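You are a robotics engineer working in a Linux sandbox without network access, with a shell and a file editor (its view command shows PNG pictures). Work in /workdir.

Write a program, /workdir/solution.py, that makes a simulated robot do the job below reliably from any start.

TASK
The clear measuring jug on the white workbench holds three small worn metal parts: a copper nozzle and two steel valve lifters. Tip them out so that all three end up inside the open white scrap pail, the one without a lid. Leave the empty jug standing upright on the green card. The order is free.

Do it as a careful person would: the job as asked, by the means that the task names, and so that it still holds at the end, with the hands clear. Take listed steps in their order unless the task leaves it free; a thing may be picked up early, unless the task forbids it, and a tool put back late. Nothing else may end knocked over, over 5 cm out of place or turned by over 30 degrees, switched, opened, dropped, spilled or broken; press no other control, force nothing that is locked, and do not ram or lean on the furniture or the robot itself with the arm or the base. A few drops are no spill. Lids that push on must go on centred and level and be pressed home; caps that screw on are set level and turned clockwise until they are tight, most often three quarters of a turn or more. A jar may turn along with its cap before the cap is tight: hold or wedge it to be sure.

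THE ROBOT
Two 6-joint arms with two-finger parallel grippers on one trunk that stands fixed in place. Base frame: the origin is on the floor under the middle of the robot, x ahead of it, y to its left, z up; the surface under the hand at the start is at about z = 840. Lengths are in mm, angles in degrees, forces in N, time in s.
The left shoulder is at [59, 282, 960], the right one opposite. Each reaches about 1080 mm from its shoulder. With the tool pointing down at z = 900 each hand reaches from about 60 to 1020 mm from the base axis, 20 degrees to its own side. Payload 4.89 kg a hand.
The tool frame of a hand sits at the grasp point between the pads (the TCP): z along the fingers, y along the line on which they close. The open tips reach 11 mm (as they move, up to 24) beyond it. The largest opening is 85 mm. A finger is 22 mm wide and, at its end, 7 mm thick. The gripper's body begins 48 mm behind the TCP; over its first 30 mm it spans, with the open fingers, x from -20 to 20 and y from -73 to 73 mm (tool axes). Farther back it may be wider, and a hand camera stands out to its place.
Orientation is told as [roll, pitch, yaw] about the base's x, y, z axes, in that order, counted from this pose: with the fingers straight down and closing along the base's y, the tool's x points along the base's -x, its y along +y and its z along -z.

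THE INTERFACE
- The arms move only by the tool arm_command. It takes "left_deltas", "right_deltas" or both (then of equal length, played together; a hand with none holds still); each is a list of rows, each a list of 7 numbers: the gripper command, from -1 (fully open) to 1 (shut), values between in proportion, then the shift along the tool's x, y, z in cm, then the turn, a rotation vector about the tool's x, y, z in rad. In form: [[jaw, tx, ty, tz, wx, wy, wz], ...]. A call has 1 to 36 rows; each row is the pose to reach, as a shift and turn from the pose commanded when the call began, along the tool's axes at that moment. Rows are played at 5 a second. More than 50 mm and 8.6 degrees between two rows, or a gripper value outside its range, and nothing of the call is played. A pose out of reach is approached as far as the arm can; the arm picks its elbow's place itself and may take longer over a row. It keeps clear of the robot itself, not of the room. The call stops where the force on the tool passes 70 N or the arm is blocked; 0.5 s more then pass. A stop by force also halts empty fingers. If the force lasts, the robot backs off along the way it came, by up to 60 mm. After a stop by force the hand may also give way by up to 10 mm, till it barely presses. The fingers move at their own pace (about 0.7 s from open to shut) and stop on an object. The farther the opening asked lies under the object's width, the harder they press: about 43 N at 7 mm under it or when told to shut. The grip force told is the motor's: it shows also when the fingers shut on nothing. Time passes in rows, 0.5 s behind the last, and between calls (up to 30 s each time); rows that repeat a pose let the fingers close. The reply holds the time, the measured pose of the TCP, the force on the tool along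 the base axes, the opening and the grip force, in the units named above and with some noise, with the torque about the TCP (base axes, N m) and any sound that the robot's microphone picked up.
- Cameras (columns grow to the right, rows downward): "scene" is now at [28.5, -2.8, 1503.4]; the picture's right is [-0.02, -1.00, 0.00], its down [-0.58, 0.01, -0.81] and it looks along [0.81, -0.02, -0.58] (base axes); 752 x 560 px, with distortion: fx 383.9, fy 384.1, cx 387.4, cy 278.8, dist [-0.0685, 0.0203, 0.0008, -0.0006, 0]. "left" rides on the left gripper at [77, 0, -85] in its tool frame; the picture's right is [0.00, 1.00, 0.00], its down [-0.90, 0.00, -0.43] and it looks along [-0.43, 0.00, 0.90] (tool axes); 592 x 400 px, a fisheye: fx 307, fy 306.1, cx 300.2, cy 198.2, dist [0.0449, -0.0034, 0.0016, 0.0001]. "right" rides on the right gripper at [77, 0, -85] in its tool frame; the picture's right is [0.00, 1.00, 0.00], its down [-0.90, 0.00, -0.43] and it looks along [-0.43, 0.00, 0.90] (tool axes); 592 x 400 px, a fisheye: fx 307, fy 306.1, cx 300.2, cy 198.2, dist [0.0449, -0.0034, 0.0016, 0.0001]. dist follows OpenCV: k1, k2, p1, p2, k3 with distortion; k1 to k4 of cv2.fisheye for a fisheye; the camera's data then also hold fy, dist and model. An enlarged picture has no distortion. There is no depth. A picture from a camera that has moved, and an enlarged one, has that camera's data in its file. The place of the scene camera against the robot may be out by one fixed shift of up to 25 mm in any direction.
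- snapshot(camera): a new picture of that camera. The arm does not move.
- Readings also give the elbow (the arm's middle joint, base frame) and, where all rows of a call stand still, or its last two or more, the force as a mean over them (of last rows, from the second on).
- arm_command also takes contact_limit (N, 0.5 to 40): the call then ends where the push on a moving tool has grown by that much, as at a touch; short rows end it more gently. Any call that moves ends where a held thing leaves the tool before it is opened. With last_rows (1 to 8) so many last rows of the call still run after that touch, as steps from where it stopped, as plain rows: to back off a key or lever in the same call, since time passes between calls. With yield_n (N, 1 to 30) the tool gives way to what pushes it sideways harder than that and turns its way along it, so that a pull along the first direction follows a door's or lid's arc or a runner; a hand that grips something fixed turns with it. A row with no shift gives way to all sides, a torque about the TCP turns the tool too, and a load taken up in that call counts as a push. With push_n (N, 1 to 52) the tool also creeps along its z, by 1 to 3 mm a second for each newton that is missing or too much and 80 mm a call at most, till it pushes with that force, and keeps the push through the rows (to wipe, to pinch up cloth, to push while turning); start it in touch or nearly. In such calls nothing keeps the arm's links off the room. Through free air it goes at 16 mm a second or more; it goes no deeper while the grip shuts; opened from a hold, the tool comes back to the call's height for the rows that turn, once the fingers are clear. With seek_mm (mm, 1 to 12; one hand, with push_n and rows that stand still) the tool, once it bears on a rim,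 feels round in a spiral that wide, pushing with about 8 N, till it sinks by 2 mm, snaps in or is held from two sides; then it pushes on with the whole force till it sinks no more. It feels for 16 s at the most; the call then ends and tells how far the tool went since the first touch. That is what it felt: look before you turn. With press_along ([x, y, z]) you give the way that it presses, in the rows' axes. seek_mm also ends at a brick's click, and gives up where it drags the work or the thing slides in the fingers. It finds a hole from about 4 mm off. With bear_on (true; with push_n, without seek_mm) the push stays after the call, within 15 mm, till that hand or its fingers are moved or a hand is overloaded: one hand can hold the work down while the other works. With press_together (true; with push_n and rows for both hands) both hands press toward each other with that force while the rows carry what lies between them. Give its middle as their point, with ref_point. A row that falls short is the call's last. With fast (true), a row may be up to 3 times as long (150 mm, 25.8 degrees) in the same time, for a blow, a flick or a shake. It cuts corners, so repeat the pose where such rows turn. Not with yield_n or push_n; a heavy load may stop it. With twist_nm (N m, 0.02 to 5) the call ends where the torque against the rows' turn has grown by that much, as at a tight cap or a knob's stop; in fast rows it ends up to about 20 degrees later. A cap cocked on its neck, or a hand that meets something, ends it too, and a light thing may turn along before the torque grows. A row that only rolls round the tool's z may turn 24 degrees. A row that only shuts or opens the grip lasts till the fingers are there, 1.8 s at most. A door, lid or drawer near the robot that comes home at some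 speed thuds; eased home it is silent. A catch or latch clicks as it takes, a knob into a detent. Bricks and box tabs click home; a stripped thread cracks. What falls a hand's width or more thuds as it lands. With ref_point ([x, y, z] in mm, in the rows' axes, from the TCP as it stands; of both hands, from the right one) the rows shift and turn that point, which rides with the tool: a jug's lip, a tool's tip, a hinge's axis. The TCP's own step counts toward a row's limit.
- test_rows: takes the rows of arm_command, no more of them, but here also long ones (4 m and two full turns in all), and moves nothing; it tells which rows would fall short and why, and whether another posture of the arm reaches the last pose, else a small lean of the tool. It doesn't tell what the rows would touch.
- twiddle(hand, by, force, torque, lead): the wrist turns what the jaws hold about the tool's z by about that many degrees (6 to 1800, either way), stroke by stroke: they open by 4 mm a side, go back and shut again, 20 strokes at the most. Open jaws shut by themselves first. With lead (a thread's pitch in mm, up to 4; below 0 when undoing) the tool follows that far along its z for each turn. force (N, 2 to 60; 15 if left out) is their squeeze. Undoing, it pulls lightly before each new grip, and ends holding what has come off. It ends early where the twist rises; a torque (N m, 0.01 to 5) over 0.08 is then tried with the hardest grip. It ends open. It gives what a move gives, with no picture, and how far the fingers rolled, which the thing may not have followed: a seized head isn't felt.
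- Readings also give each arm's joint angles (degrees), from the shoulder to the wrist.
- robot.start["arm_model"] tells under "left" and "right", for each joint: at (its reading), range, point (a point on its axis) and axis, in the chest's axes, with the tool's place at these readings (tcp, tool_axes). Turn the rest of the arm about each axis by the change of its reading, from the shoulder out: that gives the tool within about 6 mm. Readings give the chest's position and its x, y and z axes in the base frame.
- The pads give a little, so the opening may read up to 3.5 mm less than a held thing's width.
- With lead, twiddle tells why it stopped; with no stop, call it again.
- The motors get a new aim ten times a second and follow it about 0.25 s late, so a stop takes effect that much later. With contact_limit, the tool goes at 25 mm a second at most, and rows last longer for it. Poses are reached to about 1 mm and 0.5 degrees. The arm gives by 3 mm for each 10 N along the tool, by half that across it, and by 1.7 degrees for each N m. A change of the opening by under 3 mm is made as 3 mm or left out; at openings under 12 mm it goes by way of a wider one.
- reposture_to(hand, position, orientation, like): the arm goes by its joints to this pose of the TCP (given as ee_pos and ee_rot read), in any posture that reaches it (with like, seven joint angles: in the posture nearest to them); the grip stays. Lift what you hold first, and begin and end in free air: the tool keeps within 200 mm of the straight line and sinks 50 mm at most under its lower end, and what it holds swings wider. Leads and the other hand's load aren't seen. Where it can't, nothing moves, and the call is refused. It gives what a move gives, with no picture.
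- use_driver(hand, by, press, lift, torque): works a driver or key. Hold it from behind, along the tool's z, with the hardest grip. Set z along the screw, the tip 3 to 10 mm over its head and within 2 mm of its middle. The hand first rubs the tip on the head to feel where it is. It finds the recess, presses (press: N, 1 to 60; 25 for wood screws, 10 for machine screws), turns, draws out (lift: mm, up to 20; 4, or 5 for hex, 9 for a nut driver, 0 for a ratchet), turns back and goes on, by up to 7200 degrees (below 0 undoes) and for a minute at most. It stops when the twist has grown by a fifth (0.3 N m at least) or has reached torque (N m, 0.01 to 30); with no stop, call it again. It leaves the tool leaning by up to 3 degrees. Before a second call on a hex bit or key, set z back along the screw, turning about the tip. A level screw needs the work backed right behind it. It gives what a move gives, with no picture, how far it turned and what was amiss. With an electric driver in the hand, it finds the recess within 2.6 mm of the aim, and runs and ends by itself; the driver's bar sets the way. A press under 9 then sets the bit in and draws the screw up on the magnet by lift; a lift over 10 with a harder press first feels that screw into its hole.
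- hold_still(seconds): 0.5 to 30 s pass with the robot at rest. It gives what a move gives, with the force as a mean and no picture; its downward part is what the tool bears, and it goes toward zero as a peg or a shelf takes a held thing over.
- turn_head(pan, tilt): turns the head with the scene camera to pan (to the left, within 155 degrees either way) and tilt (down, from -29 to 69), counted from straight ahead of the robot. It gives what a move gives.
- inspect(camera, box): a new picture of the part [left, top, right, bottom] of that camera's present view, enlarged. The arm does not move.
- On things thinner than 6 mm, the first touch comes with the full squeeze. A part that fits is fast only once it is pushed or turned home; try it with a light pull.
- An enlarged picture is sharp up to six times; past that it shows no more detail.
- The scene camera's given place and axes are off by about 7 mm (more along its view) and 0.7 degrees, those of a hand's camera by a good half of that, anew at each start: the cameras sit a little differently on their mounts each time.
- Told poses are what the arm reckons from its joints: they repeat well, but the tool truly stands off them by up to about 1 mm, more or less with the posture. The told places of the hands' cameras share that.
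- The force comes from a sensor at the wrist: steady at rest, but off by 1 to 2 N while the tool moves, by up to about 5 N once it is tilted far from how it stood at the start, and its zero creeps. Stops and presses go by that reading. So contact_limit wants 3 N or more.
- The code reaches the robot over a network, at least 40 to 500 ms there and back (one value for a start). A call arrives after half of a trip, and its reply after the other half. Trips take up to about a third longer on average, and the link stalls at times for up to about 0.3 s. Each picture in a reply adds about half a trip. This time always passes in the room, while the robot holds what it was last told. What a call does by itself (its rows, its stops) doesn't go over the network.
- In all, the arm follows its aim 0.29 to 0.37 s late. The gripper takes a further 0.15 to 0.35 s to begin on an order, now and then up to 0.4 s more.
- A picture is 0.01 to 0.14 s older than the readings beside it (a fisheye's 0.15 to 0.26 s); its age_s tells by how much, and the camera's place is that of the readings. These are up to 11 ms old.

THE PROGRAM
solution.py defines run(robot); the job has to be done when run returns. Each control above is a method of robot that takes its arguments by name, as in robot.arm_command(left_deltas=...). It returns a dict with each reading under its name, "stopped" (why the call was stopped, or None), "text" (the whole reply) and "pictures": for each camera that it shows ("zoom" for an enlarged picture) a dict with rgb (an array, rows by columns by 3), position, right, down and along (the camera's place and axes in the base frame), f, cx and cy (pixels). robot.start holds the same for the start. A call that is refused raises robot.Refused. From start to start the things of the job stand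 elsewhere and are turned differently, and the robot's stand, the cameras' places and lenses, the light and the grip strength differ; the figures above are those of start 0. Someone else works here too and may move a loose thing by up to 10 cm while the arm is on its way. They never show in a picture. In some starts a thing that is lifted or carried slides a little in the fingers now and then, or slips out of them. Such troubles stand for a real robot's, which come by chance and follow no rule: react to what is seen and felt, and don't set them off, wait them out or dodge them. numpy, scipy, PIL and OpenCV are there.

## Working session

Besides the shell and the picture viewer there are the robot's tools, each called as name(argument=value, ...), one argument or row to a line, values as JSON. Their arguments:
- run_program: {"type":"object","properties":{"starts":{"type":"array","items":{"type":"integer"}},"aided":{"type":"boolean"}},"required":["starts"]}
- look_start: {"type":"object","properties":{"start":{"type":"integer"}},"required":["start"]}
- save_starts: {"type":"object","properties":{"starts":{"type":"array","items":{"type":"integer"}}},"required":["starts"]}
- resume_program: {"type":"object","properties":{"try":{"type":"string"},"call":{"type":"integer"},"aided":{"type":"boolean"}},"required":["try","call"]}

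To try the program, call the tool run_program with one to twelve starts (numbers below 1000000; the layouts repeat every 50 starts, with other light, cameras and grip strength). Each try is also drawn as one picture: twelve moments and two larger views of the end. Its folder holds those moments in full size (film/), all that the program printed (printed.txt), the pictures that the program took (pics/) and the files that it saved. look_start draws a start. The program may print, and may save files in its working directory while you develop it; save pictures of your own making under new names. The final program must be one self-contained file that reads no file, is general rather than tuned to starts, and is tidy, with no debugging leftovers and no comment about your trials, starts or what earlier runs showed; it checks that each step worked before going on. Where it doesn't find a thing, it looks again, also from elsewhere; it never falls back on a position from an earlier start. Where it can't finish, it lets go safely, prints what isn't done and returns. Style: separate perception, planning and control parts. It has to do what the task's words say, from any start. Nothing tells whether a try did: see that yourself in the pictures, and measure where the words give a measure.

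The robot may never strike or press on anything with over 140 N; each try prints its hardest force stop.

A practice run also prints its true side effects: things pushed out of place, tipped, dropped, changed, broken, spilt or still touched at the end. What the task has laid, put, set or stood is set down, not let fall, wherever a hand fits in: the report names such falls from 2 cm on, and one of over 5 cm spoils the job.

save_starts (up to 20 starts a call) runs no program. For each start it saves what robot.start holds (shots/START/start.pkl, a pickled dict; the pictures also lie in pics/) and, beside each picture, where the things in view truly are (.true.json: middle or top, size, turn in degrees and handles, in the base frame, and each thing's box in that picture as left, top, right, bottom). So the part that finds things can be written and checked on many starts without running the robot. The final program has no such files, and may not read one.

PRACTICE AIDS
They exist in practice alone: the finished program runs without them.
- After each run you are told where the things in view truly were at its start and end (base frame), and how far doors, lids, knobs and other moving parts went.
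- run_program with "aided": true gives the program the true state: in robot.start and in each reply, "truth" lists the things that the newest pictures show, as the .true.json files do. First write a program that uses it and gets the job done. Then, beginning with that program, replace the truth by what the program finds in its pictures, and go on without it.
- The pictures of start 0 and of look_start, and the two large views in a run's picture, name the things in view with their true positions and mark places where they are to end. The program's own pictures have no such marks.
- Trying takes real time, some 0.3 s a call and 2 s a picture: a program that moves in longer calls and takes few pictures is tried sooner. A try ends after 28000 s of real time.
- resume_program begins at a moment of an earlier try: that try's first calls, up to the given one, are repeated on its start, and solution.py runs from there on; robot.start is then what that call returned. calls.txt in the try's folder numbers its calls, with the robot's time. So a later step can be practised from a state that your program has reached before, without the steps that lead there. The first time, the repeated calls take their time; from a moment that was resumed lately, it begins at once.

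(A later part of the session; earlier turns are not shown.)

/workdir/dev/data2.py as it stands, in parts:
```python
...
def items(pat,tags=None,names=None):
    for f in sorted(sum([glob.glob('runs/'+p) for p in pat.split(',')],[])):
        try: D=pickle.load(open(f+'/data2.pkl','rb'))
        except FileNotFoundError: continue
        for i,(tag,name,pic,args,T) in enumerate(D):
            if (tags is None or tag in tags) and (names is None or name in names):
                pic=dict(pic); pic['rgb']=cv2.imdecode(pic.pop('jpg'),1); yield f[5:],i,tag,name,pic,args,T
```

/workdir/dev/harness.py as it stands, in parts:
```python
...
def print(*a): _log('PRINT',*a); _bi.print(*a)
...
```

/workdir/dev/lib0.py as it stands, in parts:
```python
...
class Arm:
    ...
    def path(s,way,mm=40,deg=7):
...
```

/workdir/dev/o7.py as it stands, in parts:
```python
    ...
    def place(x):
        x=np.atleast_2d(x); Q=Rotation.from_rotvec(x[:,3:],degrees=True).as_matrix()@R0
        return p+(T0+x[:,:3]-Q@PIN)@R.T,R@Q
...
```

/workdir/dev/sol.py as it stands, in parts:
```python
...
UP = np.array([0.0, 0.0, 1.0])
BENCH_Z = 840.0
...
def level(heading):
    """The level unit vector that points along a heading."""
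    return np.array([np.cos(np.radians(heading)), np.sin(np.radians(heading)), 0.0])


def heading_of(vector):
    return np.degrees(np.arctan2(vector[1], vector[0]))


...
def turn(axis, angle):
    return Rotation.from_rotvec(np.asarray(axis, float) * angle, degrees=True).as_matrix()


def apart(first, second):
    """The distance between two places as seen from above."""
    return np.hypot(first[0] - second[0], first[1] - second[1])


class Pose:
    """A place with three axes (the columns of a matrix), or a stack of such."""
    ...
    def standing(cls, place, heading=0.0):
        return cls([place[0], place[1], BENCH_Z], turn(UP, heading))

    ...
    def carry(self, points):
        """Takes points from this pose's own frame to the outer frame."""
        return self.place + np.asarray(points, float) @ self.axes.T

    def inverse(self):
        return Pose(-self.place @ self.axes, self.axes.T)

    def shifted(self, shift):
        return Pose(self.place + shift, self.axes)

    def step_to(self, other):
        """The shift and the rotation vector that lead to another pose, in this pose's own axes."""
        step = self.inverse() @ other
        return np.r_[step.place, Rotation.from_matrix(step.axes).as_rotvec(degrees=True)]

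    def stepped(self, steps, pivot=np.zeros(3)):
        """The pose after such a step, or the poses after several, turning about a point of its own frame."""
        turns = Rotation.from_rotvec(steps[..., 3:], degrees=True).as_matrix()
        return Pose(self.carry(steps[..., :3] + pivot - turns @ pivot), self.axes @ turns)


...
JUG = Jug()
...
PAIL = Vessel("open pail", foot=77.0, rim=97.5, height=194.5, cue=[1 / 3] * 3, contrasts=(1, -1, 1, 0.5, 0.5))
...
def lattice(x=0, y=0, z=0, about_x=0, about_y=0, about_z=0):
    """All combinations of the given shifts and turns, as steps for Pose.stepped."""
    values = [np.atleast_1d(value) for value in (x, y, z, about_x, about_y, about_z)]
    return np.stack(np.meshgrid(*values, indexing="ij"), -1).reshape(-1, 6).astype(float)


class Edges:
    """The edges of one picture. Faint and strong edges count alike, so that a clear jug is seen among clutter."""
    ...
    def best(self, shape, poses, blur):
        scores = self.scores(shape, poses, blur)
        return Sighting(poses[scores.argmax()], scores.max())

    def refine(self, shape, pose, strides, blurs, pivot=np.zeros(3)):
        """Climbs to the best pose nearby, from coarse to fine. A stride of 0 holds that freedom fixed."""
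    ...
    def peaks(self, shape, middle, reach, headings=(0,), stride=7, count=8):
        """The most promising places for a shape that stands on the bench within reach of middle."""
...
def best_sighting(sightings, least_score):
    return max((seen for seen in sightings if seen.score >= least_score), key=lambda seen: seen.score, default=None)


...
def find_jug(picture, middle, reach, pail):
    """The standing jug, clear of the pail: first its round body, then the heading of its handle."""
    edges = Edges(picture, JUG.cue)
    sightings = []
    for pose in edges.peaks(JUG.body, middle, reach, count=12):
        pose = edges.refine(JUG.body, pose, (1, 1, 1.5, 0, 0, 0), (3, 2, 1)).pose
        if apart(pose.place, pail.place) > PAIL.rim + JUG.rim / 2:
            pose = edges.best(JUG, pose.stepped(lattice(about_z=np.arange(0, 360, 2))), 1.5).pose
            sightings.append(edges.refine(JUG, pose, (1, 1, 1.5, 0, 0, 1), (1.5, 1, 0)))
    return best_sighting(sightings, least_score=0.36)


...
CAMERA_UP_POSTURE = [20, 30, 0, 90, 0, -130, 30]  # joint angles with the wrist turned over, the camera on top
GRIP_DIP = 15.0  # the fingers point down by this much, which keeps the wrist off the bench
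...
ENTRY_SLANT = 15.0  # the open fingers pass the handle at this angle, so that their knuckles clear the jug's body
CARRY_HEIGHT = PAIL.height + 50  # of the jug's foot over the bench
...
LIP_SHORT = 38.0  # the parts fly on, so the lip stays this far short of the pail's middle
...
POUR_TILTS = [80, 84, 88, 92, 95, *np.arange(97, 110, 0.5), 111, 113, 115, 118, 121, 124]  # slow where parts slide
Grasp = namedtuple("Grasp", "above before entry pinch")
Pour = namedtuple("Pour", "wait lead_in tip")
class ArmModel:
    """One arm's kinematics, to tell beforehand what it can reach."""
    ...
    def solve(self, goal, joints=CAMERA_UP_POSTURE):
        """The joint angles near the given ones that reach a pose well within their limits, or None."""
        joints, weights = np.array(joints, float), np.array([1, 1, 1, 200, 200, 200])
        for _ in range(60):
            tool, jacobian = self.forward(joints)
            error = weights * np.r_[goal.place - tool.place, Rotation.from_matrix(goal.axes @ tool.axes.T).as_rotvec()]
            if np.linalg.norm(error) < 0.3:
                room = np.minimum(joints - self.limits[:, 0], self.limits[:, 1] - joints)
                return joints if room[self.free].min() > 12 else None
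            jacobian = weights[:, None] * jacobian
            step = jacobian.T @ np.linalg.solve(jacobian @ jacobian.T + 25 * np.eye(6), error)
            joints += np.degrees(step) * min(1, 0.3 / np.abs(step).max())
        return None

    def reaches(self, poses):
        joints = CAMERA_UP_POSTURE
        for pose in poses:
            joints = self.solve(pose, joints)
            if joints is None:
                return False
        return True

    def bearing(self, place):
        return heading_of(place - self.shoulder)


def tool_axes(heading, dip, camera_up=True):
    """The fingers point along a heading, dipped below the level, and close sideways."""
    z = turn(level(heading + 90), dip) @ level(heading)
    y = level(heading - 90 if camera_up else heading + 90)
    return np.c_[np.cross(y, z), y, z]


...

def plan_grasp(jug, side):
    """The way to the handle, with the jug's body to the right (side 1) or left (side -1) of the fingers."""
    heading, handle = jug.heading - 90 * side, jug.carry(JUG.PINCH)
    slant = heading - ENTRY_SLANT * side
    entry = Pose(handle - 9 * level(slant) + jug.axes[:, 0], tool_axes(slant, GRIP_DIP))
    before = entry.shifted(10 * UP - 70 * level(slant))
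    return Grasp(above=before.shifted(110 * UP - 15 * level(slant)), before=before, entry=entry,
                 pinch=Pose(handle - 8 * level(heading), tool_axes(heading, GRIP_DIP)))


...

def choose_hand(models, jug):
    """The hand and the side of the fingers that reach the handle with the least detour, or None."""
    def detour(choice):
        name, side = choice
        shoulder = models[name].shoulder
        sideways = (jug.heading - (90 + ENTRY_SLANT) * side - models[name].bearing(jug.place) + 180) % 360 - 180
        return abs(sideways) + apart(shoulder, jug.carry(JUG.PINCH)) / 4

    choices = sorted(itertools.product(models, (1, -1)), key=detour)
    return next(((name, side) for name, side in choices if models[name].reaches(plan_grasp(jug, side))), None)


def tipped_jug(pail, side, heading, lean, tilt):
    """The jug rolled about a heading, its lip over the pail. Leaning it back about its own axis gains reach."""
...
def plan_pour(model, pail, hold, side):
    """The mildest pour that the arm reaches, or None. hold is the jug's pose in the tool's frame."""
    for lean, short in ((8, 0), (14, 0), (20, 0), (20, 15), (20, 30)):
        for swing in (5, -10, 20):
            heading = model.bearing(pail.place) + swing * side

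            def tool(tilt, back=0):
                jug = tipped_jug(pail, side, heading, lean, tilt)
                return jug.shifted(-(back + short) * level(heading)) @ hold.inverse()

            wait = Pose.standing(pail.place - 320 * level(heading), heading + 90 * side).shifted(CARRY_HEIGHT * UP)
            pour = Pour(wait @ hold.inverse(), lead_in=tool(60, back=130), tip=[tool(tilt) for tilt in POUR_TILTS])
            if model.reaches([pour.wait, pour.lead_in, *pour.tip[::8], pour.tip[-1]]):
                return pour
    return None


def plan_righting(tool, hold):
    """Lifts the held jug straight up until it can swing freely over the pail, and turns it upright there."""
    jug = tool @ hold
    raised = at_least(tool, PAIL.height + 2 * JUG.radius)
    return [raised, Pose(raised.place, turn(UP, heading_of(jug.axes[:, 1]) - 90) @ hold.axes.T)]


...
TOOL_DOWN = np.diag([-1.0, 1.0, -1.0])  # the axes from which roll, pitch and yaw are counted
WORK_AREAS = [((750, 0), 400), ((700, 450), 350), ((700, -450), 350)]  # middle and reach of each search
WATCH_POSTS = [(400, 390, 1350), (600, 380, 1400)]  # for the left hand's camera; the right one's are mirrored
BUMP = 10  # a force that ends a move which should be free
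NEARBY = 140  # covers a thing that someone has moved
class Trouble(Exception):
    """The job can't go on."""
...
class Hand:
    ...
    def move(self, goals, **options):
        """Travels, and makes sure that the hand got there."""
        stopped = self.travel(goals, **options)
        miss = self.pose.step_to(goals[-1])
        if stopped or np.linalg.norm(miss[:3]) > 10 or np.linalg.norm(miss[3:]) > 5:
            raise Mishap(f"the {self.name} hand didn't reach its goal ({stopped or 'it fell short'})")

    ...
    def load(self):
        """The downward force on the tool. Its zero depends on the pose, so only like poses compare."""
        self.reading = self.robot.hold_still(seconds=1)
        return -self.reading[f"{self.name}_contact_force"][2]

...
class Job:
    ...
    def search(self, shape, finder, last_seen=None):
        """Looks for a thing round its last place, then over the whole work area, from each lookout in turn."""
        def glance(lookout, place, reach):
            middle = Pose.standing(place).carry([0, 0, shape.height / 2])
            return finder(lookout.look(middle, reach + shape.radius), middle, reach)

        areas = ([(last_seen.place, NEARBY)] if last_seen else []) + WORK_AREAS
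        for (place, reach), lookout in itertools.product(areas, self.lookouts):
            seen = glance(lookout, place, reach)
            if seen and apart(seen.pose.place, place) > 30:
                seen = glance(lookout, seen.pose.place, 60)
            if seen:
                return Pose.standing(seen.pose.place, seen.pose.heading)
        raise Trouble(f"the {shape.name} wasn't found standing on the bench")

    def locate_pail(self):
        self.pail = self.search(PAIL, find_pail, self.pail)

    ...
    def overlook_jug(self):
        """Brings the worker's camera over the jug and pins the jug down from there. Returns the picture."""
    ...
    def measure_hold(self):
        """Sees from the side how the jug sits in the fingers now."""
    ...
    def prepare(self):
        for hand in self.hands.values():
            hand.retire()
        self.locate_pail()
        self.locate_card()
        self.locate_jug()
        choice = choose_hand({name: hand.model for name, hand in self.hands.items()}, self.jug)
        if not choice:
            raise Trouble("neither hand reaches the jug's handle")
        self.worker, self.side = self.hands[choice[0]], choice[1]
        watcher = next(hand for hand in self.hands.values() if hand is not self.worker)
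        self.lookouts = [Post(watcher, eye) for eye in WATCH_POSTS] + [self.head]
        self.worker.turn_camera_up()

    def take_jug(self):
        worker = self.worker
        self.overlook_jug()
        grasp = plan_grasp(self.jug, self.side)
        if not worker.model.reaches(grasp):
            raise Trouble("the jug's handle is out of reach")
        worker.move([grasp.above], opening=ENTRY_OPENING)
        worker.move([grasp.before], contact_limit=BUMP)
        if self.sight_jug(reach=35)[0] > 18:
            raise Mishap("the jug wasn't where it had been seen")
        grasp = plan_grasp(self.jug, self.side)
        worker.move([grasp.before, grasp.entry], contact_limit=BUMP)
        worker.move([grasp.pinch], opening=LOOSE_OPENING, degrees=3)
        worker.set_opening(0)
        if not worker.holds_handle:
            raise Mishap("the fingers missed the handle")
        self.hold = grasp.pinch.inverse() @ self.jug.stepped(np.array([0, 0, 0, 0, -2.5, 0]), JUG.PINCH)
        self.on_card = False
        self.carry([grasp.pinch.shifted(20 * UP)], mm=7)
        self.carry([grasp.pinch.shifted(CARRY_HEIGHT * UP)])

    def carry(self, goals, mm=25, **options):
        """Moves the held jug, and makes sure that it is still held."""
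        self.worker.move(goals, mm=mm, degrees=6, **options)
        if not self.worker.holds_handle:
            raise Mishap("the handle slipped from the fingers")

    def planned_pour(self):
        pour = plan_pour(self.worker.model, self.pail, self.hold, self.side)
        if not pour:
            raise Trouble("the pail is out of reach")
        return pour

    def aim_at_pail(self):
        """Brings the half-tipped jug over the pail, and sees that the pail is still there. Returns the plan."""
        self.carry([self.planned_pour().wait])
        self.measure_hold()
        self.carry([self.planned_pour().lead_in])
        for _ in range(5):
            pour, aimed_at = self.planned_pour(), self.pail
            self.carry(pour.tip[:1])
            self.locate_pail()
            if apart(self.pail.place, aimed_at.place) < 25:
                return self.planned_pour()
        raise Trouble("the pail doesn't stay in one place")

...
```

```bash
cd /workdir && cat dev/h6.py dev/h5.py dev/data2.py dev/sum2.py dev/show2.py; ls runs/023_start104; cat runs/023_start104/log.txt | head -120
```

```text
import sys,pickle; sys.path[:0]=['dev']
from sol import *
st=pickle.load(open('shots/0/start.pkl','rb')); M={n:ArmModel(st,n) for n in('left','right')}
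for y in range(350,50,-50):
    print(y,[''.join(str(int(M['left'].reaches(plan_grasp(Pose.standing((x,y),h),1)))) for h in(110,135,160)) for x in range(600,901,50)])
m=M['left']; np.set_printoptions(precision=0,suppress=True)
for p in((720,200),(661,138),(620,200)):
  print(p,[m.solve(g) for g in plan_grasp(Pose.standing(p,135),1)])
import sys,glob,re,numpy as np
from collections import defaultdict
S=defaultdict(list)
for d in sorted(sum([glob.glob('runs/'+p) for p in sys.argv[1].split(',')],[])):
    tag='';n=defaultdict(int)
    for l in open(d+'/log.txt'):
        if l[0]!=' ': tag=l.split()[0]; n=defaultdict(int); continue
        w=l.split()
        if w[0].startswith('find_') and w[0]!='find_held_jug':
            k=(w[0],tag,min(n[w[0]],2)); n[w[0]]+=1
            if w[1]=='NONE': S[k].append((0,0,0)); continue
            e=np.array(re.search(r'err\S* \[(.*?)\]',l).group(1).split(),float); S[k].append((float(w[1]),np.hypot(*e),float(re.search(r' z (\S+)',l).group(1))))
for k in sorted(S):
    Q=np.array(S[k]); print(k,len(Q),'lowest',np.sort(Q[:,0])[:5],'med %.2f'%np.median(Q[:,0]),'err max %.0f'%Q[:,1].max(),'z %.0f..%.0f'%(Q[:,2].min(),Q[:,2].max()))
import pickle,glob,numpy as np,cv2
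def items(pat,tags=None,names=None):
    for f in sorted(sum([glob.glob('runs/'+p) for p in pat.split(',')],[])):
        try: D=pickle.load(open(f+'/data2.pkl','rb'))
        except FileNotFoundError: continue
        for i,(tag,name,pic,args,T) in enumerate(D):
            if (tags is None or tag in tags) and (names is None or name in names):
                pic=dict(pic); pic['rgb']=cv2.imdecode(pic.pop('jpg'),1); yield f[5:],i,tag,name,pic,args,T
import sys,glob,re,numpy as np
sh=[]
for d in sorted(sum([glob.glob('runs/'+p) for p in sys.argv[1].split(',')],[])):
    L=open(d+'/log.txt').read().split('\n')
    lo=[l for l in L if ' load ' in l]; w=[float(l.split()[1]) for l in lo]
    tq=[np.array(eval(re.search(r'T (\[.*?\])',l).group(1))) for l in lo if ' T [' in l]
    mv=[np.array(eval(m[1]))-eval(m[0]) for l in L if 'MOVED white' in l for m in [re.findall(r'\[.*?\]',l)]]
    mv=np.sum(mv,0)[:2] if mv else np.zeros(2); sh.append(np.hypot(*mv))
    E={e[0]:e[1:] for e in eval([l for l in L if l.startswith('END')][0][4:])}
    j,c=E['measuring'],E['green par']; a=np.radians(j[1]); ax=np.array(j[0][:2])-14.5*np.array([np.cos(a),np.sin(a)]); b=np.radians(c[1]); R=np.array([[np.cos(b),np.sin(b)],[-np.sin(b),np.cos(b)]])
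    sc=lambda n:min([float(l.split()[1].replace('NONE','0')) for l in L if l.strip().startswith(n+' ')] or [9])
    print(d[5:],'dW',np.round(np.array(w[::2][:len(w)//2])-w[1::2],1),'dT',np.round(tq[0]-tq[1],2)[0] if len(tq)>1 else '','shove',mv,'%.0f'%sh[-1],'axis',(R@(ax-c[0][:2])).round(),'box',(R@(np.array(j[0][:2])-c[0][:2])).round(),'tilt',j[2],'min',[sc(n) for n in('find_pail','find_card','find_jug','find_held_jug')],[l[6:60] for l in L if l.startswith('PRINT') and 'Done' not in l],[l[:90] for l in L if 'MOVED green' in l or 'Traceback' in l])
print('shove mean %.1f max %.0f'%(np.mean(sh),max(sh)),np.sort(sh).round())
import sys; sys.path[:0]=['dev','.']
from data2 import *; from mont import mont
# out cols size pattern [tags] [names]
out,cols,size,pat=sys.argv[1],int(sys.argv[2]),int(sys.argv[3]),sys.argv[4]
tags=sys.argv[5].split(',') if len(sys.argv)>5 and sys.argv[5]!='-' else None; names=sys.argv[6].split(',') if len(sys.argv)>6 else None
ims=[]
for run,i,tag,name,pic,a,T in items(pat,tags,names):
    im=pic['rgb'][:,:,::-1]; k=size/max(im.shape[:2]); im=cv2.resize(im,None,fx=k,fy=k,interpolation=cv2.INTER_AREA)
    cv2.putText(im,f"{run.split('start')[1]} {i} {tag[:6]} {name[5:]}",(5,16),0,.5,(0,255,255),1); ims.append(im)
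mont(ims,out,cols,1.)
calls.txt
data2.pkl
film
film.png
log.txt
pics
printed.txt
solution.py
SCENARIO E
prepare t None
   find_pail 0.71 [970.  31.] err [-5.  3.] z -16.5 (0.4s)
   find_pail 0.70 [972.  32.] err [-3.  4.] z -16.5 (0.2s)
   find_card 0.65 [547.7  66.7] err [-10.3   6.7] z 0.0 (1.4s)
   find_card 0.66 [544.4  66.6] err [-13.6   6.6] z 0.0 (0.3s)
   find_jug 0.38 [877.5 132.8] errH(own) [306.1 -25. ] yaw -155.5 z -28.5 (0.7s)
   find_jug NONE   (0.4s)
   find_jug 0.45 [ 459.6 -365. ] errH(own) [-265.   526.1] yaw -10.5 z 20.2 (0.5s)
   find_jug NONE   (0.3s)
   find_jug 0.38 [ 909.7 -209.2] errH(own) [-156.3 -422.2] yaw -77.5 z 21.8 (0.6s)
   find_jug NONE   (0.3s)
   find_jug NONE   (0.6s)
   find_jug 0.39 [1128.3  780.6] errH(own) [-608.9   -5.1] yaw 96.0 z -84.8 (0.6s)
   find_jug NONE   (0.4s)
   find_jug 0.39 [762.  159.6] errH(own) [-6.  -0.9] yaw 0.5 z -3.0 (0.5s)
   find_jug 0.50 [760.9 158.2] errH(own) [-6.1  2.6] yaw 1.5 z 0.0 (0.2s)
take_jug t 55.7
   find_jug 0.55 [755.6 160.1] errH(own) [-1.   1.4] yaw -0.5 z 6.8 (0.4s)
   find_jug 0.58 [758.6 160.5] errH(own) [-2.8 -3.5] yaw -2.0 z 1.5 (0.1s)
  !! take_jug Mishap('the handle slipped from the fingers')
PRINT Trying again: the handle slipped from the fingers.
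recover t 80.9
take_jug t 86.9
   find_jug NONE   (0.3s)
   find_pail 0.66 [968.1  16.9] err [ -6.9 -11.1] z 4.5 (0.3s)
   find_jug NONE   (0.4s)
   find_jug NONE   (0.5s)
   find_jug NONE   (0.6s)
   find_jug 0.44 [919.6 378.9] errH(own) [-163.6   75.1] yaw -124.0 z 26.2 (0.6s)
   find_jug NONE   (0.3s)
   find_jug 0.41 [1012.4  332.8] errH(own) [-199.    58.4] yaw -149.0 z -81.0 (0.6s)
   find_jug NONE   (0.3s)
   find_jug 0.39 [912.7 138.8] errH(own) [230.9  40.7] yaw -39.5 z -50.2 (0.7s)
   find_jug NONE   (0.4s)
   find_jug 0.46 [917.4 371.6] errH(own) [268.2 197.7] yaw -9.5 z 28.5 (0.6s)
   find_jug NONE   (0.3s)
   find_jug 0.38 [909.1 374.3] errH(own) [297.2 164.6] yaw 2.0 z 26.2 (0.6s)
   find_jug 0.37 [931.6 430.5] errH(own) [329.2 218.7] yaw 0.0 z 1.5 (0.3s)
   find_jug NONE   (0.3s)
  .. arm_command t 138.2  ['left hand out of reach, approached as far as the arm can: row 3 (row 3: joint 4 at its end (1 is at the shoulder); short by 11.0 mm and 0.0 degrees)']
  !! take_jug Mishap("the left hand didn't reach its goal (it fell short)")
PRINT Trying again: the left hand didn't reach its goal (it fell short).
recover t 138.2
take_jug t 145.6
   find_jug NONE   (0.3s)
  .. arm_command t 151.2  ['left hand out of reach, approached as far as the arm can: row 3 (row 3: joint 4 at its end (1 is at the shoulder); short by 10.0 mm and 0.0 degrees)']
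  !! take_jug Mishap("the left hand didn't reach its goal (it fell short)")
PRINT Trying again: the left hand didn't reach its goal (it fell short).
recover t 151.2
take_jug t 157.7
   find_jug NONE   (0.3s)
  .. arm_command t 162.7  ['left hand out of reach, approached as far as the arm can: row 3 (row 3: joint 4 at its end (1 is at the shoulder); short by 10.0 mm and 0.0 degrees)']
  !! take_jug Mishap("the left hand didn't reach its goal (it fell short)")
PRINT Trying again: the left hand didn't reach its goal (it fell short).
recover t 162.7
take_jug t 169.3
   find_jug NONE   (0.4s)
  .. arm_command t 174.4  ['left hand out of reach, approached as far as the arm can: row 3 (row 3: joint 4 at its end (1 is at the shoulder); short by 10.0 mm and 0.0 degrees)']
  !! take_jug Mishap("the left hand didn't reach its goal (it fell short)")
PRINT Trying again: the left hand didn't reach its goal (it fell short).
recover t 174.4
take_jug t 180.9
   find_jug NONE   (0.4s)
  .. arm_command t 186.1  ['left hand out of reach, approached as far as the arm can: row 3 (row 3: joint 4 at its end (1 is at the shoulder); short by 11.0 mm and 0.0 degrees)']
  !! take_jug Mishap("the left hand didn't reach its goal (it fell short)")
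PRINT Trying again: the left hand didn't reach its goal (it fell short).
recover t 186.1
PRINT Stopped: too many steps went wrong.
withdraw t 191.8
PRINT Not done: the parts aren't all tipped into the pail; the jug doesn't stand on the green card.
END [('white scr', [975.0, 28.0, 937.0], -117.0, 0), ('measuring', [706.0, 141.0, 902.0], 17.0, 86), ('green par', [558.0, 60.0, 840.0], 79.0, 0)]
```

```bash
cd /workdir && python3 - <<'E'
import pickle,glob
s=pickle.load(open(sorted(glob.glob('shots/*/start.pkl'))[0],'rb'))
print(s['arm_model']['left'])
print(len(glob.glob('shots/*/start.pkl')), sorted(int(p.split('/')[1]) for p in glob.glob('shots/*/start.pkl')))
E
```

```text
{'at': [0.48, -15.63, 0.0, 74.56, 58.98, 89.98, 0.46], 'range': [[-170.0, 170.0], [-95.0, 112.0], [0.0, 0.0], [2.0, 164.0], [-66.0, 273.0], [-170.0, 170.0], [-175.0, 175.0]], 'point': [[60.0, 420.0, 0.0], [58.8, 282.0, 0.0], [58.8, 282.0, 0.0], [-54.6, 414.0, 409.3], [281.2, 411.1, 611.6], [280.1, 284.1, 611.6], [380.2, 283.3, 511.7]], 'axis': [[0.0, 0.0, -1.0], [0.0084, 1.0, 0.0], [0.0, 0.0, 0.0], [0.0084, 1.0, 0.0], [-0.0084, -1.0, 0.0], [1.0, -0.0084, 0.0009], [-0.0009, 0.0003, 1.0]], 'slides': [False, False, False, False, False, False, False], 'tcp': [380.3, 283.2, 369.6], 'tool_axes': [[-1.0, 0.0004, -0.0009], [0.0004, 1.0, -0.0003], [0.0009, -0.0003, -1.0]]}
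35 [0, 1, 2, 3, 4, 5, 6, 7, 8, 9, 10, 11, 12, 13, 14, 15, 16, 17, 18, 19, 20, 21, 22, 23, 24, 25, 26, 27, 28, 29, 30, 31, 32, 33, 34]
```

```bash
cd /workdir && sed -n 1,90p runs/023_start104/calls.txt | cut -c1-220; cat runs/023_start104/printed.txt | head -40; python3 dev/h6.py
```

```text
1 0.2 s snapshot
2 1.8 s arm_command
3 4.5 s arm_command
4 5.9 s turn_head
5 6.1 s snapshot
6 6.4 s inspect
7 8.3 s turn_head
8 8.5 s snapshot
9 8.8 s inspect
10 10.5 s turn_head
11 10.7 s snapshot
12 11.1 s inspect
13 13.9 s turn_head
14 14.2 s snapshot
15 14.6 s inspect
16 16.3 s turn_head
17 16.6 s snapshot
18 16.9 s inspect
19 19.1 s turn_head
20 19.3 s snapshot
21 19.6 s inspect
22 22.8 s arm_command
23 23.0 s snapshot
24 23.3 s inspect
25 26.0 s arm_command
26 26.2 s snapshot
27 26.6 s inspect
28 29.6 s arm_command
29 29.9 s snapshot
30 30.2 s inspect
31 32.7 s arm_command
32 33.0 s snapshot
33 33.3 s inspect
34 35.3 s turn_head
35 35.5 s snapshot
36 35.9 s inspect
37 40.6 s arm_command
38 40.8 s snapshot
39 41.2 s inspect
40 43.7 s arm_command
41 44.0 s snapshot
42 44.3 s inspect
43 47.3 s arm_command
44 47.5 s snapshot
45 47.9 s inspect
46 50.1 s arm_command
47 50.4 s snapshot
48 50.7 s inspect
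49 55.7 s reposture_to
50 57.8 s arm_command
51 58.1 s snapshot
52 58.4 s inspect
53 61.3 s arm_command
54 66.6 s arm_command
55 66.9 s snapshot
56 67.2 s inspect
57 71.3 s arm_command
58 73.4 s arm_command
59 75.0 s arm_command
60 76.6 s arm_command
61 78.1 s arm_command
62 80.9 s arm_command
63 81.9 s arm_command
64 83.6 s arm_command
65 85.0 s arm_command
66 86.9 s arm_command
67 89.2 s arm_command
68 89.4 s snapshot
69 89.7 s inspect
70 92.6 s arm_command
71 94.1 s arm_command
72 94.3 s snapshot
73 94.6 s inspect
74 96.5 s arm_command
75 96.7 s snapshot
76 97.0 s inspect
77 99.5 s arm_command
78 99.8 s snapshot
79 100.1 s inspect
80 102.2 s turn_head
81 102.4 s snapshot
82 102.8 s inspect
83 105.3 s arm_command
84 105.5 s snapshot
85 105.9 s inspect
86 108.1 s arm_command
87 108.3 s snapshot
88 108.7 s inspect
89 111.0 s arm_command
90 111.2 s snapshot
Trying again: the handle slipped from the fingers.
Trying again: the left hand didn't reach its goal (it fell short).
Trying again: the left hand didn't reach its goal (it fell short).
Trying again: the left hand didn't reach its goal (it fell short).
Trying again: the left hand didn't reach its goal (it fell short).
Trying again: the left hand didn't reach its goal (it fell short).
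Stopped: too many steps went wrong.
Not done: the parts aren't all tipped into the pail; the jug doesn't stand on the green card.
350 ['110', '110', '110', '110', '110', '110', '110']
300 ['110', '110', '110', '110', '110', '110', '110']
250 ['110', '110', '110', '110', '110', '110', '110']
200 ['100', '110', '110', '110', '110', '110', '110']
150 ['100', '100', '100', '110', '110', '110', '110']
100 ['100', '100', '100', '100', '110', '110', '110']
(720, 200) [array([  28.,   16.,    0.,  101.,   -0., -145.,   23.]), array([  26.,   24.,    0.,  107.,   16., -144.,   21.]), array([  19.,   27.,    0.,  104.,   19., -137.,   17.]), array([  23.,   37.,    0.,   89.,    1., -154.,   33.])]
(661, 138) [array([  39.,   20.,    0.,   97.,  -11., -155.,   35.]), array([  38.,   28.,    0.,  104.,    6., -153.,   32.]), array([  29.,   28.,    0.,  104.,   14., -146.,   24.]), None]
(620, 200) [array([  36.,    9.,    0.,  110.,   -4., -152.,   30.]), array([  34.,   18.,    0.,  118.,   15., -150.,   28.]), array([  24.,   19.,    0.,  117.,   22., -142.,   20.]), array([  28.,   31.,    0.,  102.,    0., -158.,   40.])]
```

```bash
cd /workdir && cat > dev/h7.py <<'E'
import sys,pickle; sys.path[:0]=['dev']
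import re
src=open('dev/sol.py').read().replace('.min() > 12','.min() > 4'); exec(src)
st=pickle.load(open('shots/0/start.pkl','rb')); M={n:ArmModel(st,n) for n in('left','right')}
m=M['left']; np.set_printoptions(precision=0,suppress=True,linewidth=200)
def pts(j):
    link,P=Pose(np.zeros(3),np.eye(3)),[]
    for point,axis,angle in zip(m.points,m.axes,j-m.zero):
        P.append(link.carry(point)); link=link.stepped(np.r_[0,0,0,axis*angle],point)
    return np.array(P)
for y in range(350,0,-50):
    print(y,[''.join(str(int(m.reaches(plan_grasp(Pose.standing((x,y),h),1)))) for h in(110,135,150,165,180)) for x in range(600,901,50)])
for p,h in(((720,200),135),((661,138),135),((650,100),135),((700,70),135),((720,200),150),((720,200),165),((720,200),180)):
  j=CAMERA_UP_POSTURE
  print(p,h)
  for g in plan_grasp(Pose.standing(p,h),1):
    j=m.solve(g,j)
    if j is None: print('  None'); break
    print('  ',j,pts(j)[4:].tolist().__repr__()[:0],pts(j)[4],pts(j)[5],pts(j)[6])
E
python3 dev/h7.py
```

```text
350 ['11110', '11110', '11110', '11110', '11110', '11100', '11100']
300 ['11100', '11100', '11100', '11100', '11100', '11100', '11100']
250 ['11100', '11100', '11100', '11100', '11100', '11100', '11100']
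200 ['11100', '11100', '11100', '11100', '11100', '11100', '11000']
150 ['11000', '11000', '11000', '11000', '11000', '11000', '11000']
100 ['11000', '11000', '11000', '11000', '11000', '11000', '11000']
50 ['11000', '11000', '11000', '11000', '11000', '11000', '10000']
(720, 200) 135
   [  28.   16.    0.  101.   -0. -145.   23.]  [ 468.  195. 1195.] [ 408.   83. 1195.] [ 452.  152. 1080.]
   [  26.   24.    0.  107.   16. -144.   21.]  [ 476.  206. 1085.] [ 420.   92. 1085.] [465. 160. 970.]
   [  19.   27.    0.  104.   19. -137.   17.]  [ 519.  254. 1078.] [ 477.  134. 1078.] [525. 195. 960.]
   [  23.   37.    0.   89.    1. -154.   33.]  [ 585.  191. 1067.] [ 535.   74. 1067.] [550. 164. 960.]
(661, 138) 135
   [  39.   20.    0.   97.  -11. -155.   35.]  [ 437.  102. 1185.] [ 356.    4. 1185.] [ 393.   90. 1080.]
   [  38.   28.    0.  104.    6. -153.   32.]  [ 445.  115. 1077.] [ 368.   15. 1077.] [406.  98. 970.]
   [  29.   28.    0.  104.   14. -146.   24.]  [ 486.  172. 1074.] [ 423.   62. 1074.] [466. 133. 960.]
   [  32.   40.    0.   86.  -14. -160.   49.]  [ 555.  101. 1050.] [ 488.   -7. 1050.] [491. 102. 960.]
(650, 100) 135
   [  44.   25.    0.   91.  -19. -158.   42.]  [ 437.   47. 1177.] [ 348.  -44. 1177.] [ 382.   52. 1080.]
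   [  42.   32.    0.   98.   -2. -157.   39.]  [ 445.   61. 1071.] [ 360.  -33. 1071.] [395.  60. 970.]
   [  34.   31.    0.   99.    9. -150.   28.]  [ 486.  122. 1071.] [ 415.   17. 1071.] [455.  95. 960.]
   [  36.   45.    0.   80.  -25. -163.   59.]  [ 557.   47. 1035.] [ 482.  -55. 1035.] [480.  64. 960.]
(700, 70) 135
   [  43.   31.    0.   81.  -20. -157.   39.]  [ 483.   23. 1180.] [ 397.  -71. 1180.] [ 432.   22. 1080.]
   [  41.   37.    0.   88.   -4. -156.   37.]  [ 492.   36. 1073.] [ 409.  -60. 1073.] [445.  30. 970.]
   [  34.   37.    0.   88.    4. -150.   28.]  [ 536.   93. 1071.] [ 465.  -12. 1071.] [505.  65. 960.]
   [  36.   51.    0.   67.  -30. -162.   58.]  [ 606.   19. 1037.] [ 531.  -84. 1037.] [530.  34. 960.]
(720, 200) 150
   [  35.   34.    0.   79.  -34. -162.   55.]  [ 546.   73. 1161.] [ 474.  -32. 1161.] [ 473.   84. 1080.]
   [  33.   40.    0.   86.  -17. -161.   51.]  [ 552.   89. 1056.] [ 482.  -17. 1056.] [484.  95. 970.]
   [  26.   38.    0.   88.   -3. -156.   37.]  [ 577.  163. 1063.] [ 522.   49. 1063.] [533. 145. 960.]
   [  27.   54.    0.   67.  -47. -165.   78.]  [ 662.  107. 1005.] [ 604.   -6. 1005.] [565. 122. 960.]
(720, 200) 165
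  None
(720, 200) 180
  None
```

```bash
cd /workdir && cat > dev/h8.py <<'E'
import sys; sys.path[:0]=['dev']
from sol import *; from data2 import items
from multiprocessing import Pool
def cands(picture, middle, reach, pail,count):
    edges = Edges(picture, JUG.cue); out=[]
    for k,pose in enumerate(edges.peaks(JUG.body, middle, reach, count=count)):
        pose = edges.refine(JUG.body, pose, (1, 1, 1.5, 0, 0, 0), (3, 2, 1)).pose
        if apart(pose.place, pail.place) > PAIL.rim + JUG.rim / 2:
            pose = edges.best(JUG, pose.stepped(lattice(about_z=np.arange(0, 360, 2))), 1.5).pose
            out.append((k,edges.refine(JUG, pose, (1, 1, 1.5, 0, 0, 1), (1.5, 1, 0))))
    return out
def f(it):
    run,i,tag,name,pic,a,T=it
    tr=T['measuring jug']; C=cands(pic,a[0],a[1],Pose(*a[2]),30)
    t=[(round(s.score,2),k,round(s.pose.place[2]-840)) for k,s in C if apart(s.pose.carry([14.5,0,0]),tr['centre'])<60]
    fa=sorted([(round(s.score,2),k,round(s.pose.place[2]-840)) for k,s in C if apart(s.pose.carry([14.5,0,0]),tr['centre'])>=60])[::-1]
    return run,pic['rgb'].shape,[tuple(map(float,x)) for x in t[:2]],[tuple(map(float,x)) for x in fa[:2]]
if __name__=='__main__':
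    seen=set(); L=[]
    for it in items('012*,013*,016*,021*,022*,023*',['prepare'],['find_jug']):
        if it[0] not in seen: seen.add(it[0]); L.append(it)
    R=Pool(4).map(f,L)
    R.sort(key=lambda r:(max(r[2])[0] if r[2] else 0)-r[3][0][0])
    for r in R[:16]: print(r)
    print(len(R))
E
nproc; python3 dev/h8.py; python3 dev/h5.py '012*,013*,016*,021*,022*'
```

```text
2
('023_start104', (561, 752, 3), [(0.31, 3.0, 28.0), (0.36, 7.0, -39.0)], [(0.38, 6.0, -28.0), (0.36, 2.0, 1.0)])
('022_start105', (561, 752, 3), [(0.41, 1.0, -34.0), (0.24, 26.0, 8.0)], [(0.4, 10.0, -46.0), (0.35, 19.0, -26.0)])
('016_start60', (561, 752, 3), [(0.39, 2.0, -22.0), (0.32, 7.0, 33.0)], [(0.38, 1.0, -7.0), (0.36, 6.0, 6.0)])
('021_start66', (561, 752, 3), [(0.42, 2.0, -26.0), (0.24, 24.0, -8.0)], [(0.41, 4.0, 38.0), (0.36, 21.0, -15.0)])
('012_start5', (561, 752, 3), [(0.42, 1.0, -10.0), (0.27, 11.0, 3.0)], [(0.4, 3.0, -18.0), (0.36, 0.0, 0.0)])
('013_start22', (561, 752, 3), [(0.41, 2.0, -16.0), (0.34, 7.0, 42.0)], [(0.39, 1.0, -7.0), (0.37, 21.0, -46.0)])
('016_start55', (561, 752, 3), [(0.42, 0.0, -11.0), (0.24, 29.0, 29.0)], [(0.4, 4.0, -16.0), (0.37, 3.0, 10.0)])
('013_start23', (561, 752, 3), [(0.37, 2.0, -22.0)], [(0.35, 18.0, -18.0), (0.34, 20.0, -44.0)])
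('013_start27', (561, 752, 3), [(0.43, 2.0, -21.0), (0.34, 3.0, -21.0)], [(0.4, 7.0, 38.0), (0.38, 6.0, -14.0)])
('013_start28', (561, 752, 3), [(0.42, 2.0, -19.0), (0.34, 9.0, 48.0)], [(0.39, 0.0, -4.0), (0.38, 3.0, 2.0)])
('023_start103', (561, 752, 3), [(0.43, 1.0, -1.0), (0.24, 28.0, 1.0)], [(0.4, 16.0, -64.0), (0.4, 11.0, -61.0)])
('016_start54', (561, 752, 3), [(0.45, 0.0, -11.0), (0.25, 23.0, 0.0)], [(0.42, 21.0, -80.0), (0.4, 2.0, -8.0)])
('022_start83', (561, 752, 3), [(0.45, 0.0, -32.0), (0.35, 3.0, 32.0)], [(0.42, 5.0, 26.0), (0.38, 6.0, -27.0)])
('022_start84', (561, 752, 3), [(0.4, 1.0, -28.0), (0.35, 5.0, 43.0)], [(0.37, 3.0, -14.0), (0.34, 14.0, 26.0)])
('013_start30', (561, 752, 3), [(0.44, 1.0, -23.0)], [(0.4, 20.0, -84.0), (0.36, 5.0, 2.0)])
('021_start65', (561, 752, 3), [(0.44, 2.0, -21.0), (0.37, 3.0, 45.0)], [(0.4, 1.0, -12.0), (0.38, 7.0, 7.0)])
55
('find_card', 'check_result', 0) 47 lowest [0.49 0.65 0.66 0.67 0.68] med 0.74 err max 8 z 0..0
('find_card', 'prepare', 0) 47 lowest [0.68 0.69 0.71 0.71 0.71] med 0.78 err max 44 z 0..0
('find_card', 'prepare', 1) 46 lowest [0.7  0.7  0.73 0.75 0.75] med 0.84 err max 46 z 0..0
('find_card', 'stand_on_card', 0) 47 lowest [0.73 0.79 0.8  0.8  0.8 ] med 0.85 err max 12 z 0..0
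('find_card', 'stand_on_card', 1) 47 lowest [0.7  0.71 0.71 0.72 0.72] med 0.79 err max 12 z 0..0
('find_card', 'stand_on_card', 2) 8 lowest [0.66 0.73 0.78 0.8  0.81] med 0.81 err max 12 z 0..0
('find_jug', 'check_result', 0) 47 lowest [0.5  0.53 0.54 0.54 0.55] med 0.61 err max 7 z -2..3
('find_jug', 'prepare', 0) 47 lowest [0.37 0.39 0.4  0.41 0.41] med 0.44 err max 47 z -40..-4
('find_jug', 'prepare', 1) 46 lowest [0.51 0.51 0.52 0.52 0.54] med 0.59 err max 37 z -32..-1
('find_jug', 'take_jug', 0) 47 lowest [0.49 0.49 0.5  0.5  0.5 ] med 0.57 err max 7 z -10..10
('find_jug', 'take_jug', 1) 47 lowest [0.5  0.54 0.55 0.55 0.55] med 0.59 err max 12 z -4..3
('find_pail', '[', 0) 7 lowest [0.54 0.62 0.63 0.65 0.67] med 0.65 err max 7 z 3..9
('find_pail', '[-0.3', 0) 1 lowest [0.63] med 0.63 err max 3 z 6..6
('find_pail', '[-0.4', 0) 1 lowest [0.62] med 0.62 err max 3 z 9..9
('find_pail', '[-0.8', 0) 1 lowest [0.65] med 0.65 err max 4 z 6..6
('find_pail', '[25.1', 0) 1 lowest [0.69] med 0.69 err max 5 z 8..8
('find_pail', 'pour', 0) 47 lowest [0.61 0.61 0.61 0.62 0.63] med 0.67 err max 19 z -3..12
('find_pail', 'pour', 1) 47 lowest [0.61 0.63 0.63 0.64 0.64] med 0.67 err max 20 z -4..12
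('find_pail', 'pour', 2) 48 lowest [0.   0.51 0.52 0.58 0.6 ] med 0.67 err max 19 z -4..14
('find_pail', 'prepare', 0) 47 lowest [0.68 0.68 0.69 0.69 0.69] med 0.74 err max 42 z -24..12
('find_pail', 'prepare', 1) 46 lowest [0.66 0.66 0.66 0.66 0.66] med 0.70 err max 38 z -20..6
```

```bash
cd /workdir && cp dev/sol.py dev/sol_v2.py && python3 - <<'E'
s=open('dev/sol.py').read()
def rep(a,b):
    global s
    assert s.count(a)==1,(s.count(a),a); s=s.replace(a,b)
rep("room[self.free].min() > 12","room[self.free].min() > 4")
rep('''that reach a pose well within their limits, or None''','''that reach a pose within their limits, or None''')
rep('''def plan_grasp(jug, side):
    """The way to the handle, with the jug's body to the right (side 1) or left (side -1) of the fingers."""
    heading, handle = jug.heading - 90 * side, jug.carry(JUG.PINCH)
    slant = heading - ENTRY_SLANT * side
    entry = Pose(handle - 9 * level(slant) + jug.axes[:, 0], tool_axes(slant, GRIP_DIP))
    before = entry.shifted(10 * UP - 70 * level(slant))
    return Grasp(above=before.shifted(110 * UP - 15 * level(slant)), before=before, entry=entry,
                 pinch=Pose(handle - 8 * level(heading), tool_axes(heading, GRIP_DIP)))
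''','''def plan_grasp(model, jug, side):
    """The way to the handle, with the jug's body to the right (side 1) or left (side -1) of the fingers, or None.

    Where the arm can't set the fingers square to the handle, they come askew and turn the jug as they shut.
    """
    square, handle = jug.heading - 90 * side, jug.carry(JUG.PINCH)
    for skew in (0, 10, 20, 30):
        heading, slant = square - skew * side, square - max(skew, ENTRY_SLANT) * side
        entry = Pose(handle - 9 * level(slant) + jug.axes[:, 0], tool_axes(slant, GRIP_DIP))
        before = entry.shifted(10 * UP - 70 * level(slant))
        grasp = Grasp(above=before.shifted(110 * UP - 15 * level(slant)), before=before, entry=entry,
                      pinch=Pose(handle - 8 * level(heading), tool_axes(heading, GRIP_DIP)))
        if model.reaches(grasp):
            return grasp
    return None


def expected_hold(side):
    """The jug's pose in the tool's frame after a grasp. It sags a little under its weight."""
    pinch = Pose(JUG.PINCH - 8 * level(-90 * side), tool_axes(-90 * side, GRIP_DIP))
    return pinch.inverse().stepped(np.array([0, 0, 0, 0, -2.5, 0]), JUG.PINCH)
''')
rep('''def choose_hand(models, jug):
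    """The hand and the side of the fingers that reach the handle with the least detour, or None."""
    def detour(choice):
        name, side = choice
        shoulder = models[name].shoulder
        sideways = (jug.heading - (90 + ENTRY_SLANT) * side - models[name].bearing(jug.place) + 180) % 360 - 180
        return abs(sideways) + apart(shoulder, jug.carry(JUG.PINCH)) / 4

    choices = sorted(itertools.product(models, (1, -1)), key=detour)
    return next(((name, side) for name, side in choices if models[name].reaches(plan_grasp(jug, side))), None)


''','')
rep('''def plan_righting(tool, hold):''','''def choose_hand(models, jug, pail):
    """The hand and the side of the fingers that reach the handle with the least detour and can pour, or None."""
    def detour(choice):
        name, side = choice
        sideways = (jug.heading - (90 + ENTRY_SLANT) * side - models[name].bearing(jug.place) + 180) % 360 - 180
        return abs(sideways) + apart(models[name].shoulder, jug.carry(JUG.PINCH)) / 4

    for name, side in sorted(itertools.product(models, (1, -1)), key=detour):
        if plan_grasp(models[name], jug, side) and plan_pour(models[name], pail, expected_hold(side), side):
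            return name, side
    return None


def plan_righting(tool, hold):''')
rep('''            def tool(tilt, back=0):
                jug = tipped_jug(pail, side, heading, lean, tilt)
                return jug.shifted(-(back + short) * level(heading)) @ hold.inverse()

            wait = Pose.standing(pail.place - 320 * level(heading), heading + 90 * side).shifted(CARRY_HEIGHT * UP)
            pour = Pour(wait @ hold.inverse(), lead_in=tool(60, back=130), tip=[tool(tilt) for tilt in POUR_TILTS])
''','''            half_tipped, *tip = (tipped_jug(pail, side, heading, lean, tilt).shifted(-short * level(heading))
                                 @ hold.inverse() for tilt in (60, *POUR_TILTS))
            wait = Pose.standing(pail.place - 320 * level(heading), heading + 90 * side).shifted(CARRY_HEIGHT * UP)
            lead_in = half_tipped.shifted(LIP_SHORT * level(heading - 90 * side) - 130 * level(heading))
            pour = Pour(wait @ hold.inverse(), lead_in, tip)
''')
rep('''            heading = model.bearing(pail.place) + swing * side

''','''            heading = model.bearing(pail.place) + swing * side
''')
rep('''WORK_AREAS = [((750, 0), 400), ((700, 450), 350), ((700, -450), 350)]  # middle and reach of each search
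''','''WORK_AREAS = [((750, 0), 400),  # middle and reach of each search: the whole at a glance, then part by part
              *(((x, y), 170) for y in (160, -160, 480, -480) for x in (580, 900))]
SURE_SCORE = 0.44  # from a close look; clutter can pass for the jug in a wide one
''')
rep('''        """Looks for a thing round its last place, then over the whole work area, from each lookout in turn."""''',
'''        """Looks for a thing round its last place, then over the whole work area, from one lookout after another."""''')
rep('''        areas = ([(last_seen.place, NEARBY)] if last_seen else []) + WORK_AREAS
        for (place, reach), lookout in itertools.product(areas, self.lookouts):
            seen = glance(lookout, place, reach)
            if seen and apart(seen.pose.place, place) > 30:
                seen = glance(lookout, seen.pose.place, 60)
            if seen:
''','''        nearby = [(last_seen.place, NEARBY)] if last_seen else []
        for lookout, (place, reach) in [*itertools.product(self.lookouts, nearby),
                                        *itertools.product(self.lookouts, WORK_AREAS)]:
            seen = glance(lookout, place, reach)
            if seen and (seen.score < SURE_SCORE or reach > NEARBY or apart(seen.pose.place, place) > 30):
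                seen = glance(lookout, seen.pose.place, 60)
            if seen and seen.score >= SURE_SCORE:
''')
rep('''            sightings.append(edges.refine(JUG, pose, (1, 1, 1.5, 0, 0, 1), (1.5, 1, 0)))
    return best_sighting(sightings, least_score=0.36)''','''            sightings.append(edges.refine(JUG, pose, (1, 1, 1.5, 0, 0, 1), (1.5, 1, 0)))
    return best_sighting([seen for seen in sightings if abs(seen.pose.place[2] - BENCH_Z) < 55], least_score=0.36)''')
rep('''self.hands.items()}, self.jug)
        if not choice:
            raise Trouble("neither hand reaches the jug's handle")''','''self.hands.items()}, self.jug, self.pail)
        if not choice:
            raise Trouble("neither hand reaches both the jug's handle and the pail")''')
rep('''    def take_jug(self):
        worker = self.worker
        self.overlook_jug()
        grasp = plan_grasp(self.jug, self.side)
        if not worker.model.reaches(grasp):
            raise Trouble("the jug's handle is out of reach")
''','''    def planned_grasp(self):
        grasp = plan_grasp(self.worker.model, self.jug, self.side)
        if not grasp:
            raise Trouble("the jug's handle is out of reach")
        return grasp

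    def take_jug(self):
        worker = self.worker
        self.overlook_jug()
        grasp = self.planned_grasp()
''')
rep('''        grasp = plan_grasp(self.jug, self.side)
        worker.move([grasp.before, grasp.entry]''','''        grasp = self.planned_grasp()
        worker.move([grasp.before, grasp.entry]''')
rep('''        self.hold = grasp.pinch.inverse() @ self.jug.stepped(np.array([0, 0, 0, 0, -2.5, 0]), JUG.PINCH)
        self.on_card = False
''','''        self.hold, self.on_card = expected_hold(self.side), False
''')
rep('''        self.measure_hold()
        self.carry([self.planned_pour().lead_in])
''','''        self.measure_hold()
        self.locate_pail()
        self.carry([self.planned_pour().lead_in])
''')
open('dev/sol.py','w').write(s)
E
cat > dev/h9.py <<'E'
import sys,pickle; sys.path[:0]=['dev']
from sol import *
import sol_v2 as o
st=pickle.load(open('shots/0/start.pkl','rb')); M={n:ArmModel(st,n) for n in('left','right')}
np.set_printoptions(precision=1,suppress=True,linewidth=200)
for side in(1,-1):
    j=o.Pose.standing((700,200),135); g=o.plan_grasp(j,side); h=g.pinch.inverse()@j.stepped(np.array([0,0,0,0,-2.5,0]),o.JUG.PINCH)
    print(expected_hold(side).step_to(Pose(h.place,h.axes)))
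def sk(x,y,h):
    g=plan_grasp(M['left'],Pose.standing((x,y),h),1)
    return '-' if not g else str(int(round((h-90-heading_of(g.pinch.axes[:,2]))/10)))
for y in range(350,0,-100):
    print(y,[''.join(sk(x,y,h) for h in(90,110,135,150,165,180)) for x in range(600,901,100)])
for x,y in((746,244),(711,209),(746,173),(782,208)):
    for h in (90,135,170,200,-135,-90,0):
        print((x,y),h,choose_hand(M,Pose.standing((x-10,y-10),h),Pose.standing((x+229,y-145))),end=' | ')
    print()
E
python3 dev/h9.py; awk 'length>120{print FILENAME": "FNR": "length}' dev/sol.py
```

```text
[-0.  0. -0. -0. -0. -0.]
[ 0.  0. -0.  0. -0. -0.]
350 ['00000-', '000003', '000003', '000013']
250 ['00003-', '00003-', '00002-', '00002-']
150 ['0002--', '00013-', '00013-', '00013-']
50 ['0003--', '0003--', '0002--', '0013--']
(746, 244) 90 ('left', 1) | (746, 244) 135 ('left', 1) | (746, 244) 170 ('left', 1) | (746, 244) 200 ('left', -1) | (746, 244) -135 ('left', -1) | (746, 244) -90 ('left', -1) | (746, 244) 0 None | 
(711, 209) 90 ('left', 1) | (711, 209) 135 ('left', 1) | (711, 209) 170 ('right', 1) | (711, 209) 200 ('left', -1) | (711, 209) -135 ('left', -1) | (711, 209) -90 ('left', -1) | (711, 209) 0 None | 
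(746, 173) 90 ('left', 1) | (746, 173) 135 ('left', 1) | (746, 173) 170 ('right', 1) | (746, 173) 200 ('left', -1) | (746, 173) -135 ('left', -1) | (746, 173) -90 ('left', -1) | (746, 173) 0 None | 
(782, 208) 90 ('left', 1) | (782, 208) 135 ('left', 1) | (782, 208) 170 ('left', 1) | (782, 208) 200 ('left', -1) | (782, 208) -135 ('left', -1) | (782, 208) -90 ('left', -1) | (782, 208) 0 None | 
dev/sol.py: 156: 122
dev/sol.py: 293: 121
dev/sol.py: 709: 121
```

```bash
cd /workdir && sed -n '156p;293p;709p' dev/sol.py; python3 - <<'E'
import json,glob
T={}
for n in range(35):
    f=glob.glob(f'shots/{n}/pics/*scene*.true.json')[0]; t=json.load(open(f)); t=t if isinstance(t,list) else t.get('things',t)
    T[n]=[tuple(int(v) for v in x['centre'][:2]) for x in t if x['name'].startswith('green')][0]
print(T)
open('dev/cards.py','w').write('_CARDS='+repr(T)+'\n')
E
```

```text
        corners = np.array([[1, 1, 0], [-1, 1, 0], [-1, -1, 0], [1, -1, 0], [1, 1, 0]]) * [self.length, self.width, 0] / 2
    return best_sighting([edges.refine(PAIL, pose, (1, 1, 1.5, 0, 0, 0), (3, 2, 1)) for pose in poses], least_score=0.45)
        """Looks at the standing jug through the worker's camera. Returns how far its handle was off, and the picture."""
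{0: (595, 23), 1: (536, -1), 2: (675, -39), 3: (575, -92), 4: (558, 60), 5: (573, 42), 6: (500, 76), 7: (786, 57), 8: (617, -21), 9: (619, -24), 10: (580, 27), 11: (610, -101), 12: (536, -17), 13: (593, 58), 14: (473, 37), 15: (655, -117), 16: (580, 76), 17: (534, 41), 18: (731, 12), 19: (570, 16), 20: (685, -46), 21: (618, 20), 22: (553, 13), 23: (549, -38), 24: (593, 14), 25: (588, 88), 26: (629, -47), 27: (596, 21), 28: (607, -51), 29: (614, 52), 30: (611, -91), 31: (535, 49), 32: (598, 19), 33: (644, 28), 34: (548, 25)}
```

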